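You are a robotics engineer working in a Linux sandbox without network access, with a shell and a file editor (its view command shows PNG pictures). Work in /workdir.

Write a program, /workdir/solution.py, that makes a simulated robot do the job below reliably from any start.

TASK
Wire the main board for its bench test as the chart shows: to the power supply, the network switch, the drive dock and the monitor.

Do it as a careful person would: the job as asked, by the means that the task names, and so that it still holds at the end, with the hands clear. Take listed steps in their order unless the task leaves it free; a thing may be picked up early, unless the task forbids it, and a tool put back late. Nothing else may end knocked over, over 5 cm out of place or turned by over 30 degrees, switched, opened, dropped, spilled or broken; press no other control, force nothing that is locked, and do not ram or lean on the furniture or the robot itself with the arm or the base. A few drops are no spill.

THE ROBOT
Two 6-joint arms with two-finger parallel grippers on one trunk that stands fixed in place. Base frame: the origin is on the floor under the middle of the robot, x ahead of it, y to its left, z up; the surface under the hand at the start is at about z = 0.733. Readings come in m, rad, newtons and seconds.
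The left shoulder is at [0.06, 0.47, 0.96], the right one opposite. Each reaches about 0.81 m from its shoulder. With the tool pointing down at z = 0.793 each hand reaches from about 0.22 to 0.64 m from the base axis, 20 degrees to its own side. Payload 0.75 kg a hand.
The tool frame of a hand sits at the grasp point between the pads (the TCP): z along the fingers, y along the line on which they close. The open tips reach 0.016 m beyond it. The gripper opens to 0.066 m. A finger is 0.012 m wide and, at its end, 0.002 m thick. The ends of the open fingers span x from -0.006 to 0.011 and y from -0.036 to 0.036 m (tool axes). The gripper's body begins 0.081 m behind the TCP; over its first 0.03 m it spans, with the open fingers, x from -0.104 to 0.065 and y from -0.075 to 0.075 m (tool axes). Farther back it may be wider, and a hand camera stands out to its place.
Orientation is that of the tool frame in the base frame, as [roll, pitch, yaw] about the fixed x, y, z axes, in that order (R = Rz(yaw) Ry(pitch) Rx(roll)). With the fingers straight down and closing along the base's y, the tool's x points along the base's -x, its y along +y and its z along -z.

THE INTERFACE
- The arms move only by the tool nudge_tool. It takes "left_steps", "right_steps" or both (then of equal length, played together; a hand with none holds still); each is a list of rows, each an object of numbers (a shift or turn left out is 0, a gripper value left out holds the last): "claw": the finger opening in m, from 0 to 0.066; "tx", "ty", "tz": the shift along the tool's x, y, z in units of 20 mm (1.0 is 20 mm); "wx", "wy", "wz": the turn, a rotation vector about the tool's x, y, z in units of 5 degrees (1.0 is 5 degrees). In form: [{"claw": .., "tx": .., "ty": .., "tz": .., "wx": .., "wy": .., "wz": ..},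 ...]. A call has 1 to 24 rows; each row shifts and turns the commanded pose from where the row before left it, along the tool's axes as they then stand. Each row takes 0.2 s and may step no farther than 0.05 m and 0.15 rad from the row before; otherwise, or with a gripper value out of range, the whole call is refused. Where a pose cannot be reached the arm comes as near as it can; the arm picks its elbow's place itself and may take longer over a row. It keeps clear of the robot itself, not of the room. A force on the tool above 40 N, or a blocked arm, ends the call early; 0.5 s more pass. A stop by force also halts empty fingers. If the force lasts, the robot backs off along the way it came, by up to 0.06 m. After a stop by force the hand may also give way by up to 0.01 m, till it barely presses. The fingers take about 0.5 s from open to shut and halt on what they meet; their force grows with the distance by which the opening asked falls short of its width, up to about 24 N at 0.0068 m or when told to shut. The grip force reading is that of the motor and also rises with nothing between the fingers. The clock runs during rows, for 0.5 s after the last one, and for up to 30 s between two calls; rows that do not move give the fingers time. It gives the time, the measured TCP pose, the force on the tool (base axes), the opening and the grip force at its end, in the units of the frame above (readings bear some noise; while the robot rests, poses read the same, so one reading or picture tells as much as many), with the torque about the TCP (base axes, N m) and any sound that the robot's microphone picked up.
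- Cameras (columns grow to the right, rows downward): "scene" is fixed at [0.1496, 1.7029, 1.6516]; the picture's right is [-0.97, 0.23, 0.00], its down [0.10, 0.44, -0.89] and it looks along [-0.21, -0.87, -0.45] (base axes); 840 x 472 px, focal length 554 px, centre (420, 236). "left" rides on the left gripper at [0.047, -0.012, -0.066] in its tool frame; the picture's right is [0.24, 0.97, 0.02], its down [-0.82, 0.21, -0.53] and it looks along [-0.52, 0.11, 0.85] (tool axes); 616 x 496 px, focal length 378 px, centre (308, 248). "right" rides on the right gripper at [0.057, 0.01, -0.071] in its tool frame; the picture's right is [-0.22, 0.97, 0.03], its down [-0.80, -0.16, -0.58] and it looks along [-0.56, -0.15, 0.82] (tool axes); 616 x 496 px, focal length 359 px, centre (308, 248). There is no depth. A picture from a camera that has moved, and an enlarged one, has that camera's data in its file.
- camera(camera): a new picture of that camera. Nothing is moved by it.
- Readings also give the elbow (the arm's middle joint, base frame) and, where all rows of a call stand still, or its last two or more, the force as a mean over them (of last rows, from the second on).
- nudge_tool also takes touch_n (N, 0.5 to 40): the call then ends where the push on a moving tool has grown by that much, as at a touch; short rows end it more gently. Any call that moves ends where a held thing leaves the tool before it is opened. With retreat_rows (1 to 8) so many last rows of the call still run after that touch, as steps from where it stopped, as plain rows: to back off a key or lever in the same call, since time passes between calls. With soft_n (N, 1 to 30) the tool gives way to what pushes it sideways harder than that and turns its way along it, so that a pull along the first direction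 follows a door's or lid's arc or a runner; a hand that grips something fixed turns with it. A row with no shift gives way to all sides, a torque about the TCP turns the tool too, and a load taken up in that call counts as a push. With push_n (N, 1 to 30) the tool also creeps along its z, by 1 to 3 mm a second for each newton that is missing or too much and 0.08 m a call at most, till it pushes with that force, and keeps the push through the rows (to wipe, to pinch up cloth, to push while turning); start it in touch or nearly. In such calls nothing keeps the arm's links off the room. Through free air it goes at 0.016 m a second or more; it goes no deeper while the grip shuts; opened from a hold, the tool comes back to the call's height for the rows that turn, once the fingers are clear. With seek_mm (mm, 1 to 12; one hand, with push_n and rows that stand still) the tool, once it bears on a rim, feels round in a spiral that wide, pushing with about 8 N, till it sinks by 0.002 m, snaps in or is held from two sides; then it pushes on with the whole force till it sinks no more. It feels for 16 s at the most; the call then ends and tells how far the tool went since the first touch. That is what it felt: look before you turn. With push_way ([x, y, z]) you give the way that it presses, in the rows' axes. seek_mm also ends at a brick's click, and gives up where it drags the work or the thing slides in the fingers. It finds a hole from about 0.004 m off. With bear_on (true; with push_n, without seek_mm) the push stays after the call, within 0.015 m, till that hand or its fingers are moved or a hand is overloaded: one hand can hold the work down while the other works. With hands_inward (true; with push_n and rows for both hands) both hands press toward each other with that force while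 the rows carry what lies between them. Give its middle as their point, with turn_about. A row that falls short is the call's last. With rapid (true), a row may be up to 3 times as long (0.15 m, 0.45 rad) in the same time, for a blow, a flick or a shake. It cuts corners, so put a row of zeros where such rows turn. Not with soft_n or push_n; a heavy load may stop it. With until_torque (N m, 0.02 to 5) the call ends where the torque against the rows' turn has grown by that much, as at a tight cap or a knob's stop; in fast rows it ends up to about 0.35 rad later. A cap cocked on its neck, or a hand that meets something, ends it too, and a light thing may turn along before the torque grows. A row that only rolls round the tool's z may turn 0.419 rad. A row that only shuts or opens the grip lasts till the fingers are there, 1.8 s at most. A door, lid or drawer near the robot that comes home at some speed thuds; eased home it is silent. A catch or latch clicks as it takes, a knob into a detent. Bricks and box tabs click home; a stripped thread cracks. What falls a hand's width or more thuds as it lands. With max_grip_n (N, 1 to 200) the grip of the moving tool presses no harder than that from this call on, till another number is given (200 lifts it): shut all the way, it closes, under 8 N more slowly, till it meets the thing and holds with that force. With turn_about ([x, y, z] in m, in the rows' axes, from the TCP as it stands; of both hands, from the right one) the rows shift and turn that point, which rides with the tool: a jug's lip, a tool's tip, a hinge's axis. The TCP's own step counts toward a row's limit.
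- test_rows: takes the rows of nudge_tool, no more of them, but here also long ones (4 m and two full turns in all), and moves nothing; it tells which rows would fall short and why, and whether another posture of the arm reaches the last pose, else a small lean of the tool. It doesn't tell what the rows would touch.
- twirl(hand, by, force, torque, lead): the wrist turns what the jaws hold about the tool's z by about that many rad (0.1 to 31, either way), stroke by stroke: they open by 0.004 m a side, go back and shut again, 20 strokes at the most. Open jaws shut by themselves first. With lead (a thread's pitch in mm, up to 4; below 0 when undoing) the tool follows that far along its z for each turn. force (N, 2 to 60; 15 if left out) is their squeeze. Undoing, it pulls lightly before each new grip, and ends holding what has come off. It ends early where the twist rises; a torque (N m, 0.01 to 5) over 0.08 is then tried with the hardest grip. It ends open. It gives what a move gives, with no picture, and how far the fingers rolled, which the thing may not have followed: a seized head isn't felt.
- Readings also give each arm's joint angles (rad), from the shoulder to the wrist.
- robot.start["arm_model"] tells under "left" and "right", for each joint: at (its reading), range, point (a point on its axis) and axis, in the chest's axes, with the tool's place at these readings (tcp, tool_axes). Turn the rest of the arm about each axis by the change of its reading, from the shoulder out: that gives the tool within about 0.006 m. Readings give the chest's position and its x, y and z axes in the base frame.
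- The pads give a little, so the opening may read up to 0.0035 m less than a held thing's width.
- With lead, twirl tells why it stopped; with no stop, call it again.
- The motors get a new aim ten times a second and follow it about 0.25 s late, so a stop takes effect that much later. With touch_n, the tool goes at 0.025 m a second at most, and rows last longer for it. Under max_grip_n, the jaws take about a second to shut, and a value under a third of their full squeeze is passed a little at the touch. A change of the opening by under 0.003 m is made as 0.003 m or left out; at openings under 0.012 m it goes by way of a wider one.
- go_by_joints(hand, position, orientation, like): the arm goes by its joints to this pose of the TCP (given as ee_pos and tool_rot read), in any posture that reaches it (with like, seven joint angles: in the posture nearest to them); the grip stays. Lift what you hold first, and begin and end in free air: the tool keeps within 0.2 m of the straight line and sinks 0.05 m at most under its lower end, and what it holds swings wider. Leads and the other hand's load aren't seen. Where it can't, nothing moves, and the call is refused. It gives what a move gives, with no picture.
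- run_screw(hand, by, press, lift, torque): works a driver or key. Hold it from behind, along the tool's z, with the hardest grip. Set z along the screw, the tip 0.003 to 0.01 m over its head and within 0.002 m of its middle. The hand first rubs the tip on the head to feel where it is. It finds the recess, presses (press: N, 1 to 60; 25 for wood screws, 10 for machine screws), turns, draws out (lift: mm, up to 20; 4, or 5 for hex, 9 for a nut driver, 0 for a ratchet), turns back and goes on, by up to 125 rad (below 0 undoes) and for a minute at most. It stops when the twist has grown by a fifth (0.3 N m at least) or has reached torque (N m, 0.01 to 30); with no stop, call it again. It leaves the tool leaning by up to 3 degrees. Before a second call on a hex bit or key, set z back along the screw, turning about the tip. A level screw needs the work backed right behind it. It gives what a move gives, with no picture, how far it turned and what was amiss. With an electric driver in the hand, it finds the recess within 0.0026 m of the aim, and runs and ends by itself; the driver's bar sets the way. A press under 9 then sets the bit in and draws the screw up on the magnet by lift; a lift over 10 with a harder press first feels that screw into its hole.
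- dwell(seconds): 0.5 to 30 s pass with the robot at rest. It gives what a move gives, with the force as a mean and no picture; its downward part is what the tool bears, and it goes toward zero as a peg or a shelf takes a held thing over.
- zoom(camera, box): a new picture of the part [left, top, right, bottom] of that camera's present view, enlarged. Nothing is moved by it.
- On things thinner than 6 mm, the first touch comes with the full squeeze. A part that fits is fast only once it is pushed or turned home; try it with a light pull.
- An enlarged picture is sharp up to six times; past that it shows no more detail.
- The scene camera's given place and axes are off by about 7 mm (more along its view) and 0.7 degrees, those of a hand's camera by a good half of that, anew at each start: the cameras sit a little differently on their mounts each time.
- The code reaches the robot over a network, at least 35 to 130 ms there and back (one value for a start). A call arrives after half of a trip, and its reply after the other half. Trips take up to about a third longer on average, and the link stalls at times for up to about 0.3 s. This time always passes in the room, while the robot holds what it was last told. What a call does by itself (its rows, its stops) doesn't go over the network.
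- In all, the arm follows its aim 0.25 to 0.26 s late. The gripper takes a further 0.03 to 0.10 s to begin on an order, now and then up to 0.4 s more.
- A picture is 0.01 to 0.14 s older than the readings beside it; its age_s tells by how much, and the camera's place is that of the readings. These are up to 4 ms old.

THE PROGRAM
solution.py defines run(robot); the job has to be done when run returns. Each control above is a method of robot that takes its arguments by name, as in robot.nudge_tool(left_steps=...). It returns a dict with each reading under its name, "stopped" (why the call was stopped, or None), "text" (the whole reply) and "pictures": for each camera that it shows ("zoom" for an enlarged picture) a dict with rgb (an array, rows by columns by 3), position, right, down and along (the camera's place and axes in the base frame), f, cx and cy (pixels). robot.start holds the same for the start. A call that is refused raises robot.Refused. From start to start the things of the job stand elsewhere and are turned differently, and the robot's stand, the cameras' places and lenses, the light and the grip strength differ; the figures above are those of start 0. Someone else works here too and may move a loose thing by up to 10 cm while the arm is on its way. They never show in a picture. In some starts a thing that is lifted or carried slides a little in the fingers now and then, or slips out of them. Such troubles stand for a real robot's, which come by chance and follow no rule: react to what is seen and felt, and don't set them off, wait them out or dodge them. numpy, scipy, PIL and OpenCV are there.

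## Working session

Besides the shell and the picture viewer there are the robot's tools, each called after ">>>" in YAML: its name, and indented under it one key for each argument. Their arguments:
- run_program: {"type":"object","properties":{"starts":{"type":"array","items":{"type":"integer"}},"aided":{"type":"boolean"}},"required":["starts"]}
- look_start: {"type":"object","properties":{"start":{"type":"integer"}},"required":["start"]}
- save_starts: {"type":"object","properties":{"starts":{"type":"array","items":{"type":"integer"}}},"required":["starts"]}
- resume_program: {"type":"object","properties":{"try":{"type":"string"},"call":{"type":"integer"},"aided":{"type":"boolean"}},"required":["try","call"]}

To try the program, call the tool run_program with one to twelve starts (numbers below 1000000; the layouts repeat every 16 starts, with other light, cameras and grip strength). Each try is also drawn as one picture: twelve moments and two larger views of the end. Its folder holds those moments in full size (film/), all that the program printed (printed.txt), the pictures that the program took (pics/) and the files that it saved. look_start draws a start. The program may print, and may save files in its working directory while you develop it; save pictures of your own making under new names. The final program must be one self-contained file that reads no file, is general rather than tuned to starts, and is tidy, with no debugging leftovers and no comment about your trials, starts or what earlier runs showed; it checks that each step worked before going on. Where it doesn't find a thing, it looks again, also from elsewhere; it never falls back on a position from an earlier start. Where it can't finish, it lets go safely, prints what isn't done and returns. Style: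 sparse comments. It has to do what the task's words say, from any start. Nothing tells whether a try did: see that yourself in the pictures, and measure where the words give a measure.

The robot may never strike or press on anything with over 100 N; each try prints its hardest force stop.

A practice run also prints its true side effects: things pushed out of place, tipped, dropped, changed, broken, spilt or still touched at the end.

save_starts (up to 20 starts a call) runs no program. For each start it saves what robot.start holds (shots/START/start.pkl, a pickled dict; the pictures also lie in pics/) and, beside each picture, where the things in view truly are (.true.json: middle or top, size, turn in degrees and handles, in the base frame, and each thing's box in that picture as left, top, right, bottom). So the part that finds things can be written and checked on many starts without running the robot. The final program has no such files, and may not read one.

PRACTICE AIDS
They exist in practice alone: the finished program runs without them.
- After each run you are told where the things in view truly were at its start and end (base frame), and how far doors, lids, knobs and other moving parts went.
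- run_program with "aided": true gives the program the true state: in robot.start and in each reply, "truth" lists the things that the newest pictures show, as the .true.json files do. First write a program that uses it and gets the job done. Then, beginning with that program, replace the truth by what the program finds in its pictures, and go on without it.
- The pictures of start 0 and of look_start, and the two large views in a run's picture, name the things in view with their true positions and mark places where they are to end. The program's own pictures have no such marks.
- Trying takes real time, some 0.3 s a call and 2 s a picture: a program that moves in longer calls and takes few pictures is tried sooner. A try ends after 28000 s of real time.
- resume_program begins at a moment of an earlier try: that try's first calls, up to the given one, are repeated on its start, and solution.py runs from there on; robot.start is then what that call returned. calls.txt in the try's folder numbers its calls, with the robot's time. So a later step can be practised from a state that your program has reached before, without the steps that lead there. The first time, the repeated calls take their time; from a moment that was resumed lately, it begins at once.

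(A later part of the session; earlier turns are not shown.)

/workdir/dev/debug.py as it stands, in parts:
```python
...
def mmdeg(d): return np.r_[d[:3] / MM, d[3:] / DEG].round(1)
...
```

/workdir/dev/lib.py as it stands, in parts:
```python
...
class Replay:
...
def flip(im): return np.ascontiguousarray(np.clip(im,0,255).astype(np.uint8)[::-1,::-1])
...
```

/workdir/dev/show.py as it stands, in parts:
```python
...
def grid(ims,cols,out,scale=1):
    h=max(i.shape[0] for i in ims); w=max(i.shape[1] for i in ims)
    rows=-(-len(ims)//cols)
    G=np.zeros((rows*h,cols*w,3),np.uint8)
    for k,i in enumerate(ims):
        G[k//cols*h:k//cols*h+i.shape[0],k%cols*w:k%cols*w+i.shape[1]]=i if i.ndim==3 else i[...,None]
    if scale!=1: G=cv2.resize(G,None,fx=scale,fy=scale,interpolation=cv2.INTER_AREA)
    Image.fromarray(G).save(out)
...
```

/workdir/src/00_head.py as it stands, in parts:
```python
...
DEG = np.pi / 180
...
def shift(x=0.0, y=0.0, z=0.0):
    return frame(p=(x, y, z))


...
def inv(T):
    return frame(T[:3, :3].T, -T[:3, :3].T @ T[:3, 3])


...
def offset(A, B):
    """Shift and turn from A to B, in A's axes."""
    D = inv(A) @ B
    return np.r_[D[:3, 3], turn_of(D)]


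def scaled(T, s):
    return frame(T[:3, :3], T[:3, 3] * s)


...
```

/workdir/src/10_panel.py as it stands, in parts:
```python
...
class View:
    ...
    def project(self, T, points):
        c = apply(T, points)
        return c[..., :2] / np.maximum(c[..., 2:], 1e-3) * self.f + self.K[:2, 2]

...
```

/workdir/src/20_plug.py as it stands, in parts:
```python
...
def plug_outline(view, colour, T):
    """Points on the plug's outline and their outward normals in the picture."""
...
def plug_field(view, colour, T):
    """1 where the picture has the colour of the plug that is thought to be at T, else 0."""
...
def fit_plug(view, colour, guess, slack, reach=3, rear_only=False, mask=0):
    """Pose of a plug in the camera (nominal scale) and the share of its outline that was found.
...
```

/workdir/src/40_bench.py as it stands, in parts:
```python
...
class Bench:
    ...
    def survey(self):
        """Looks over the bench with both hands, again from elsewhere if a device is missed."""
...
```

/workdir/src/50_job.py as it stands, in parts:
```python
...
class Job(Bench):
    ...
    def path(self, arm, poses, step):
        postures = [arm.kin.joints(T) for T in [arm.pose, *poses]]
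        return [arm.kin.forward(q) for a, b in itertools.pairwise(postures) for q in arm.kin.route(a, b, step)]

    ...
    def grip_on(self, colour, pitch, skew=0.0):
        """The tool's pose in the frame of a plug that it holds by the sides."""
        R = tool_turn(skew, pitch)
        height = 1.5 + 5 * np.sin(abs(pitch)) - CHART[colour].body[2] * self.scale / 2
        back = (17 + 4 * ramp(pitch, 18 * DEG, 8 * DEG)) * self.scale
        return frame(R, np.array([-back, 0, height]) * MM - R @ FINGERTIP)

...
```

```bash
cd /workdir/dev; cat > mkheld.py <<'E'
exec(open('lib.py').read())
os.chdir('/workdir')
S=pickle.load(open('dev/held.pkl','rb')) if os.path.exists('dev/held.pkl') else []
for d in sys.argv[1:]:
    R=Replay('runs/'+d); J=Job(R); J.survey()
    for l in open(f'runs/{d}/notes.txt'):
        w=l.split()
        if len(w)<3: continue
        if w[1]=='=====': colour=w[-1]; name=w[-2]
        if w[1]=='plan':
            arm=J.arms[w[2]=='right']
            g=dict(d=d,colour=colour,name=name,pitch=float(w[6]),scale=J.scale,mount=arm.mount,held=inv(J.grip_on(colour,float(w[6])*DEG)),pics=[]); S.append(g)
        if w[1]=='in' or 'not seen in the fingers' in l:
            k=int(w[0]); p=list(R.calls[k-1][2]['pictures'].values())[0]; g['pics'].append((k,R.files[k],p))
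pickle.dump([g for g in S if len(g['pics'])>1],open('dev/held.pkl','wb'))
E
python3 mkheld.py 014_start0 014_start1
cat > evheld.py <<'E'
exec(open('lib.py').read())
os.chdir('/workdir')
if len(sys.argv)>3: exec(open(sys.argv[3]).read())
S=pickle.load(open('dev/held.pkl','rb')); ims=[]; show=eval(sys.argv[2]) if len(sys.argv)>2 else []
for colour in sys.argv[1].split(','):
  Q=[];D=[]
  for i,g in enumerate(S):
    if g['colour']!=colour: continue
    held=g['held']; H=[]; q_=[]
    for j,(k,f,p) in enumerate(g['pics'][:4]):
        v=View(dict(p,rgb=np.array(Image.open(f).convert('RGB'))))
        G=scaled(inv(g['mount'])@held,1/g['scale'])
        T,q=fit_plug(v,colour,G,(4,1,4,.7,8,.7)); held=g['mount']@scaled(T,g['scale']); H.append(held@shift(.009)); q_.append(q)
        if (i,j) in show:
            uv=v.project(T,plug_outline(v,colour,T)[0]); n=int(np.ptp(uv,axis=0).max()*1.3); x,y=(uv.mean(0)-n/2).astype(int).clip(0); z=380/n
            for im in (v.rgb,np.dstack([plug_field(v,colour,T)*255]*3)):
                im=cv2.resize(im[y:y+n,x:x+n].astype(np.uint8),None,fx=z,fy=z,interpolation=cv2.INTER_CUBIC)
                for u in uv: cv2.circle(im,tuple(((u-(x,y)+.5)*z).astype(int)),1,(0,255,0),-1)
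                ims.append(flip(im))
    d=np.array([mmdeg(offset(H[0],h)) for h in H]); Q+=q_; D+=list(d-d.mean(0))
    if show is not None and len(sys.argv[1].split(','))==1: print(i,g['d'],g['pics'][0][0],g['name'],g['pitch'],np.round(q_,2),'x',d[1:,0],'z',d[1:,2],'p',d[1:,4],'first',mmdeg(offset(g['held']@shift(.009),H[0]))[[0,1,2,4]])
  print(colour,len(Q),'q %.2f min %.2f'%(np.mean(Q),min(Q)),'rms',np.sqrt(np.mean(np.square(D),0)))
if ims: grid(ims,4,'v/a.png')
E
python3 evheld.py red; python3 evheld.py yellow,blue,white
```

```text
0 014_start0 49 supply 25.0 [0.66 0.76 0.66 0.62] x [ 0.7  0.4 -0.5] z [-0.3 -0.1  0.1] p [-0.5 -0.5  0.6] first [-0.   0.2  0.7 -0.6]
5 014_start0 625 board 40.0 [0.46 0.34] x [-3.8] z [0.5] p [2.5] first [-1.9  0.   0.4 -0.6]
6 014_start0 659 board 40.0 [0.51 0.47 0.45 0.52] x [-1.5 -4.3 -5.1] z [0.5 0.9 1.1] p [-0.   2.   2.3] first [-2.3 -0.6  0.5 -1.9]
7 014_start0 743 board 40.0 [0.48 0.3 ] x [-2.2] z [1.3] p [0.1] first [-3.3 -0.1 -0.6  1.5]
10 014_start0 966 board 40.0 [0.44 0.46 0.39] x [-2.1 -6.1] z [0.7 0.9] p [0.4 3.9] first [-1.8 -0.6  2.2 -0.8]
15 014_start1 579 supply 30.0 [0.54 0.74 0.7  0.52] x [ 2.1  1.6 -0.5] z [-0.4 -0.3  0.1] p [-1.9 -1.5  0.6] first [ 0.8  0.   0.8 -0.2]
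18 014_start1 913 board 30.0 [0.64 0.64 0.62 0.68] x [-1.3  0.1 -0.5] z [0.7 0.1 0.1] p [ 0.5 -0.1  0.6] first [ 1.4  0.3  0.9 -2. ]
red 23 q 0.55 min 0.30 rms [1.51 0.38 0.34 0.09 0.99 0.49]
yellow 16 q 0.82 min 0.67 rms [0.34 0.08 0.11 0.3  0.46 0.25]
blue 48 q 0.85 min 0.74 rms [0.37 0.09 0.1  0.13 0.59 0.14]
white 28 q 0.84 min 0.67 rms [0.13 0.06 0.38 0.15 0.82 0.13]
```

```bash
cd /workdir && ls && wc -l src/* && cat src/00_head.py src/30_kin.py
```

```text
__pycache__
dev
pics
runs
shots
solution.py
src
start0
tab.py
v
  106 src/00_head.py
  162 src/10_panel.py
  216 src/20_plug.py
  252 src/30_kin.py
  155 src/40_bench.py
  676 src/50_job.py
   58 src/90_lettering.py
 1625 total
"""Wires the main board to the supply, the switch, the dock and the monitor.

Panels and plugs are located in the hand cameras by fitting their known shapes. Each plug is taken by its
sides, lined up with its socket by sight, pushed home and checked.
"""
import base64
import functools
import itertools
from collections import Counter, namedtuple

import cv2
import numpy as np
from scipy.optimize import least_squares
from scipy.spatial import cKDTree
from scipy.spatial.transform import Rotation

MM = 0.001
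DEG = np.pi / 180
SIDE = {"left": 1, "right": -1}

# Sizes are nominal, in mm; the actual scale is measured. Frames of panels and plugs: x points the way a
# plug goes in, y left, z up. A panel's origin is on its face, at socket height; a plug's at its shoulder.
Lead = namedtuple("Lead", "device board_y body tip hole")
CHART = {
    "red": Lead("supply", 84, (30, 13, 13), 9, (6.4, 6.4)),
    "yellow": Lead("switch", 28, (30, 16, 14), 13, (13.1, 9.1)),
    "blue": Lead("dock", -28, (30, 18, 12), 9, (13.2, 5.6)),
    "white": Lead("monitor", -84, (30, 22, 13), 9, (15.2, 5.6)),
}
SOCKET_Z = 44

# size is depth, width, height; each word is y, z, half width.
Panel = namedtuple("Panel", "size words")
PANELS = {
    "supply": Panel((130, 100, 130), [(0, 19.5, 17), (0, -29.5, 45)]),
    "switch": Panel((130, 110, 75), [(0, 19.5, 17), (0, -29.5, 50)]),
    "dock": Panel((130, 100, 75), [(0, 19.5, 17), (0, -29.5, 41)]),
    "monitor": Panel((130, 110, 75), [(0, 19.5, 24), (0, -26, 49)]),
    "board": Panel((130, 240, 56), [(84, -30.5, 22), (28, -30.5, 16), (-28, -30.5, 16), (-84, -30.5, 22)]),
}
# The devices as boxes on the table: front, back, middle y, half width, height.
SOLIDS = {
    "supply": [(0, 130, 0, 50, 130), (-9, 0, 34, 8, 72), (-9, 0, -34, 8, 72)],
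    "switch": [(0, 130, 0, 55, 75)],
    "dock": [(0, 130, 0, 50, 75), (50, 80, 0, 40, 125)],
    "monitor": [(0, 130, 0, 55, 75), (68, 100, 0, 85, 205)],
    "board": [(0, 130, 0, 120, 31), (62, 125, 0, 108, 45)] + [(0, 30, y, 13, 54.5) for y in (84, 28, -28, -84)],
}


# ---------------------------------------------------------------- geometry

def turn(vector):
    return cv2.Rodrigues(np.array(vector, float))[0]


def turn_of(R):
    return Rotation.from_matrix(R[:3, :3]).as_rotvec()


def frame(R=np.eye(3), p=(0, 0, 0)):
    T = np.eye(4)
    T[:3, :3], T[:3, 3] = R, p
    return T


def shift(x=0.0, y=0.0, z=0.0):
    return frame(p=(x, y, z))


def upright(p, heading):
    return frame(turn([0, 0, heading]), p)


def heading_of(T):
    return np.arctan2(T[1, 0], T[0, 0])


def inv(T):
    return frame(T[:3, :3].T, -T[:3, :3].T @ T[:3, 3])


def apply(T, points):
    return np.asarray(points, float) @ T[:3, :3].T + T[:3, 3]


def moved(T, d):
    return T @ frame(turn(d[3:]), d[:3])


def offset(A, B):
    """Shift and turn from A to B, in A's axes."""
    D = inv(A) @ B
    return np.r_[D[:3, 3], turn_of(D)]


def scaled(T, s):
    return frame(T[:3, :3], T[:3, 3] * s)


def wrap(angle):
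    return (angle + np.pi) % (2 * np.pi) - np.pi


def norm(v):
    return float(np.linalg.norm(v))


# ---------------------------------------------------------------- arms

COMPLIANCE = 1 / np.array([190.0, 250, 290, 105, 115, 40])  # rad per N m


class Kinematics:
    """A six-joint arm with a spherical wrist, from the robot's own description of it."""

    def __init__(self, model, chest):
        axes = np.array(model["axis"])
        self.shoulder, elbow, wrist = np.array(model["point"])[[1, 3, 5]] + chest
        self.upper, self.fore = norm(elbow - self.shoulder), norm(wrist - elbow)
        self.hand = norm(np.add(model["tcp"], chest) - wrist)
        out = np.cross(axes[1], [0, 0, 1]) @ (elbow - self.shoulder)
        self.upper_zero = np.arctan2(elbow[2] - self.shoulder[2], out) + model["at"][1]
        self.sense = np.sign(axes[0, 2])
        self.lowest = model["range"][1][1] - 0.005

    def forward(self, q):
        upper, fore = self.upper_zero - q[1], np.pi / 2 - q[1] - q[2]
        swing = turn([0, 0, self.sense * q[0]])
        wrist = swing @ [self.upper * np.cos(upper) + self.fore * np.cos(fore), 0,
                         self.upper * np.sin(upper) + self.fore * np.sin(fore)]
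        M = (swing @ turn([0, -fore, 0]) @ turn([self.sense * q[3], 0, 0]) @ turn([0, q[4], 0])
             @ turn([self.sense * q[5], 0, 0]))
        return frame(M[:, ::-1] * (-1, 1, 1), self.shoulder + wrist + self.hand * M[:, 0])

    def wrist(self, T):
        return T[:3, 3] - self.hand * T[:3, 2] - self.shoulder

    def stretch(self, T):
        return norm(self.wrist(T)) / (self.upper + self.fore)

    def joints(self, T):
        """The posture with the wrist bent downward."""
        w = self.wrist(T)
        d, a, b = norm(w), self.upper, self.fore
        azimuth, rise = np.arctan2(w[1], w[0]), np.arcsin(w[2] / d)
        upper = rise + np.arccos(np.clip((a * a + d * d - b * b) / (2 * a * d), -1, 1))
        fore = rise - np.arccos(np.clip((b * b + d * d - a * a) / (2 * b * d), -1, 1))
        M = (turn([0, 0, azimuth]) @ turn([0, -fore, 0])).T @ np.c_[T[:3, 2], T[:3, 1], -T[:3, 0]]
        lift = self.upper_zero - upper
        return np.array([self.sense * azimuth, lift, np.pi / 2 - lift - fore,
                         self.sense * np.arctan2(M[1, 0], -M[2, 0]), np.arccos(np.clip(M[0, 0], -1, 1)),
                         self.sense * np.arctan2(M[0, 1], M[0, 2])])

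    def jacobian(self, q):
        """Shift and turn of the tool, in its own axes, per turn of each joint."""
        T = self.forward(q)
        return np.array([offset(T, self.forward(q + d)) for d in 1e-5 * np.eye(6)]).T / 1e-5

    def route(self, a, b, step):
        """Postures from a to b that keep the TCP on a straight line."""
        start, end = self.forward(a)[:3, 3], self.forward(b)[:3, 3]
        n = int(max(norm(end - start) / step, abs(b - a).max() / (4 * step))) + 1
        postures = []
        for u in np.arange(1, n + 1) / n:
            q = a + u * (b - a)
            for _ in range(2):
                J = self.jacobian(q)[:3, :3]
                miss = apply(inv(self.forward(q)), start + u * (end - start))
                q[:3] += np.linalg.solve(J.T @ J + 1e-3 * np.eye(3), J.T @ miss)
            postures.append(q)
        return postures


def tool_turn(heading, pitch):
    """Fingers pointing down and, by pitch, forward along the heading; the camera is behind them."""
    return turn([0, 0, heading]) @ turn([0, -pitch, 0]) @ np.diag([-1.0, 1, -1])


@functools.cache
def hand_points(opening):
    """Points on the hand, in tool axes, with the fingers this many mm apart."""
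    points = []
    for z in (15, 8, 0, -10, -20, -35, -50, -65, -80):
        up = min(15 - z, 65)
        for x in np.linspace(-2.2 - 0.35 * up, 7.8 + 0.25 * up, 3):
            points += [(x, side * (opening / 2 + y), z) for side in (1, -1) for y in (0, 2 + min(0.42 * up, 22))]
    for box in ([(-24, 24), (-75, 75), (-103, -81)], [(-30, 42), (-32, 32), (-230, -100)],
                [(-118, -30), (-28, 28), (-137, -99)]):
        points += itertools.product(*(np.linspace(a, b, int((b - a) / 25) + 2) for a, b in box))
    return np.array(points) * MM


def as_row(d):
    return dict(zip(("tx", "ty", "tz", "wx", "wy", "wz"), np.r_[d[:3] / 0.02, d[3:] / (5 * DEG)].tolist()))


class Arm:
    """One arm with its camera. Poses given and returned are true ones, not those that the motors read."""

    def __init__(self, robot, hand):
        self.robot, self.hand, self.reply = robot, hand, robot.start
        self.kin = Kinematics(robot.start["arm_model"][hand], np.array(robot.start["chest position"]))
        self.take(robot.start)
        self.command = self.read
        self.lens = View(robot.start["pictures"][hand])
        self.given_mount = inv(self.read) @ self.lens.pose
        self.errors = np.zeros(13)  # six joint offsets, shoulder sag, camera mount
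        self.drag = np.zeros((2, 6))  # correction of the lag, for falling and rising joints
        self.command_known = False
        self.other = None

    def take(self, reply):
        self.reply = reply
        self.read = frame(Rotation.from_euler("xyz", reply[self.hand + "_tool_rot"]).as_matrix(),
                          reply[self.hand + "_ee_pos"])
        self.q = self.kin.joints(self.read)
        self.width = reply[self.hand + "_gripper_width"]
        self.force = np.array(reply[self.hand + "_force"])

    def reach(self, q):
        return self.kin.upper * np.cos(self.kin.upper_zero - q[1]) + self.kin.fore * np.sin(q[1] + q[2])

    def misread(self, q):
        return self.errors[:6] + np.eye(6)[1] * self.errors[6] * self.reach(q)

    def true_pose(self, q):
        return self.kin.forward(q + self.misread(q))

    def posture(self, T):
        q = self.kin.joints(T)
        return q - self.misread(q - self.misread(q))

    @property
    def pose(self):
        return self.true_pose(self.q)

    @property
    def mount(self):
        return moved(self.given_mount, self.errors[7:])

    def lag(self, q, way):
        """Where each joint comes to rest against its command, by weight and friction, after moving this way."""
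        r = self.reach(q)
        sag = np.array([0, 0.045 * r, 0.0065, 0, 0.002, 0])
        friction = np.array([0.0028, 0.002 + 0.026 * r, 0.0075, 0.002, 0.0035, 0.0025])
        return sag - way * friction + self.drag.mean(axis=0) + way * (self.drag[1] - self.drag[0]) / 2

    def jump(self, T):
        """A move by joints through free air; it also makes the commanded pose known again."""
        q = self.posture(T)
        T = self.kin.forward(q)
        self.take(self.robot.go_by_joints(
            hand=self.hand, position=T[:3, 3].tolist(), like=np.insert(q, 2, 0).tolist(),
            orientation=Rotation.from_matrix(T[:3, :3]).as_euler("xyz").tolist()))
        self.command, self.command_known = T, True

    def play(self, commands):
        """Sends joint commands as rows. False if the robot stopped on the way."""
        rows = []
        for q in commands:
            goal = self.kin.forward(q)
            d = offset(self.command, goal)
            for left in range(int(max(norm(d[:3]) / 0.045, norm(d[3:]) / 0.14)) + 1, 0, -1):
                d = offset(self.command, goal) / left
                rows.append(as_row(d))
                self.command = moved(self.command, d)
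        for k in range(0, len(rows), 24):
            self.take(self.robot.nudge_tool(**{self.hand + "_steps": rows[k:k + 24]}))
            if self.reply["stopped"] or "out of reach" in self.reply["text"]:
                self.other.take(self.reply)
                for arm in (self, self.other):
                    arm.command, arm.command_known = arm.kin.forward(arm.q - arm.lag(arm.q, 0)), False
                return False
        return True

    def move(self, *poses, step=0.02, free=True):
        """Goes through the poses, leading each joint by its lag, which moves through free air refine."""
        q, way, commands = self.q, np.zeros(6), []
        for T in poses:
            for ahead in self.kin.route(q, self.posture(T), step):
                way = np.clip(way + (ahead - q) / 0.0006, -1, 1)
                q = ahead
                commands.append(q - self.lag(q, way))
        q0 = self.q  #D
        if not self.play(commands):
            return False
        TRACE.append(("move", self.hand, q0, q, way, commands[-1], self.q, free, self.command_known, len(TAP.calls) if TAP else 0))  #D
        if free and self.command_known:
            miss = np.clip(self.q - q, -0.005, 0.005) * (abs(way) == 1)
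            self.drag = np.clip(self.drag + miss * np.where([way < 0, way > 0], 0.4, 0.15), -0.012, 0.012)
        return True

    def settle(self, T, within, tries=4):
        drag = self.drag
        for _ in range(tries):
            d = offset(self.pose, T)
            if norm(d[:3]) < within and norm(d[3:]) < 15 * within:
                break
            self.move(T, step=0.01)
        if norm(offset(self.pose, T)[:3]) > 2 * within:
            self.drag = drag

    def levers(self, q):
        """Joint torques per force at the fingertips (base axes)."""
        J = self.kin.jacobian(q)
        return (J[:3].T + np.cross(J[3:].T, FINGERTIP)) @ self.kin.forward(q)[:3, :3].T

    def bear(self, T, force, way):
        """Aims at T against a load. Returns how much more force along the way was needed, or None if stopped."""
        q = self.posture(T)
        levers = self.levers(q)
        command = q - self.lag(q, np.clip((q - self.q) / 0.0012, -1, 1)) + COMPLIANCE * (levers @ force)
        if self.room(command) < 0 or not self.play([command]):
            return None
        lever = levers @ way
        return lever @ (q - self.q) / (lever @ (COMPLIANCE * lever))

    def room(self, q):
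        """How far the shoulder is from its stop, or the elbow from being straight."""
        return min(self.kin.lowest - q[1], self.kin.upper_zero + q[2] - np.pi / 2 - 0.16)

    def strain(self, T):
        """A cost for working at T; infinite if the arm cannot."""
        q = self.posture(T)
        if self.room(q) < 0.03 or q[2] > 2.9 or not 0.1 < q[4] < 2.1 or abs(q[3]) > 2.4 or abs(q[5]) > 2.95:
            return np.inf
        return float(3 * ramp(self.room(q), 0.2, 0.03) ** 2 + 3 * ramp(self.kin.stretch(T), 0.92, 0.99) ** 2
                     + 5 * ramp(q[4], 0.4, 0.1) ** 2 + ramp(abs(q[3]), 1.5, 2.4))

    def body(self, T, opening):
        lens = self.mount[:3, 3] + 0.013 * np.vstack([np.eye(3), -np.eye(3)])
        return apply(T, np.vstack([hand_points(round(opening / MM)), lens]))

    def forearm(self, T):
        q = self.kin.joints(T)
        elbow = turn([0, 0, self.kin.sense * q[0]]) @ turn([0, q[1] - self.kin.upper_zero, 0])[:, 0] * self.kin.upper
        return self.kin.shoulder + np.linspace(elbow, self.kin.wrist(T), 12)

    def claw(self, opening):
        self.take(self.robot.nudge_tool(**{self.hand + "_steps": [{"claw": float(opening)}] * 2}))

    def picture(self, reply, name):
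        view = View(reply["pictures"][name])
        self.q = view.q = self.kin.joints(view.pose @ inv(self.given_mount))
        view.arm, view.pose = self, self.pose @ self.mount
        return view

    def look(self, points=None, margin=25):
        """A picture, enlarged about these points if any are given."""
        if points is None:
            return self.picture(self.robot.camera(camera=self.hand), self.hand)
        size = np.array(self.lens.grey.shape[::-1])
        uv = np.clip(self.lens.project(inv(self.pose @ self.mount), points), 0, size)
        half = size / 2 * np.clip(((np.ptp(uv, axis=0) + 2 * margin) / size).max(), 1 / 5, 1)
        middle = np.clip((uv.min(axis=0) + uv.max(axis=0)) / 2, half, size - half)
        box = np.r_[middle - half, middle + half].round().astype(int).tolist()
        return self.picture(self.robot.zoom(camera=self.hand, box=box), "zoom")
```

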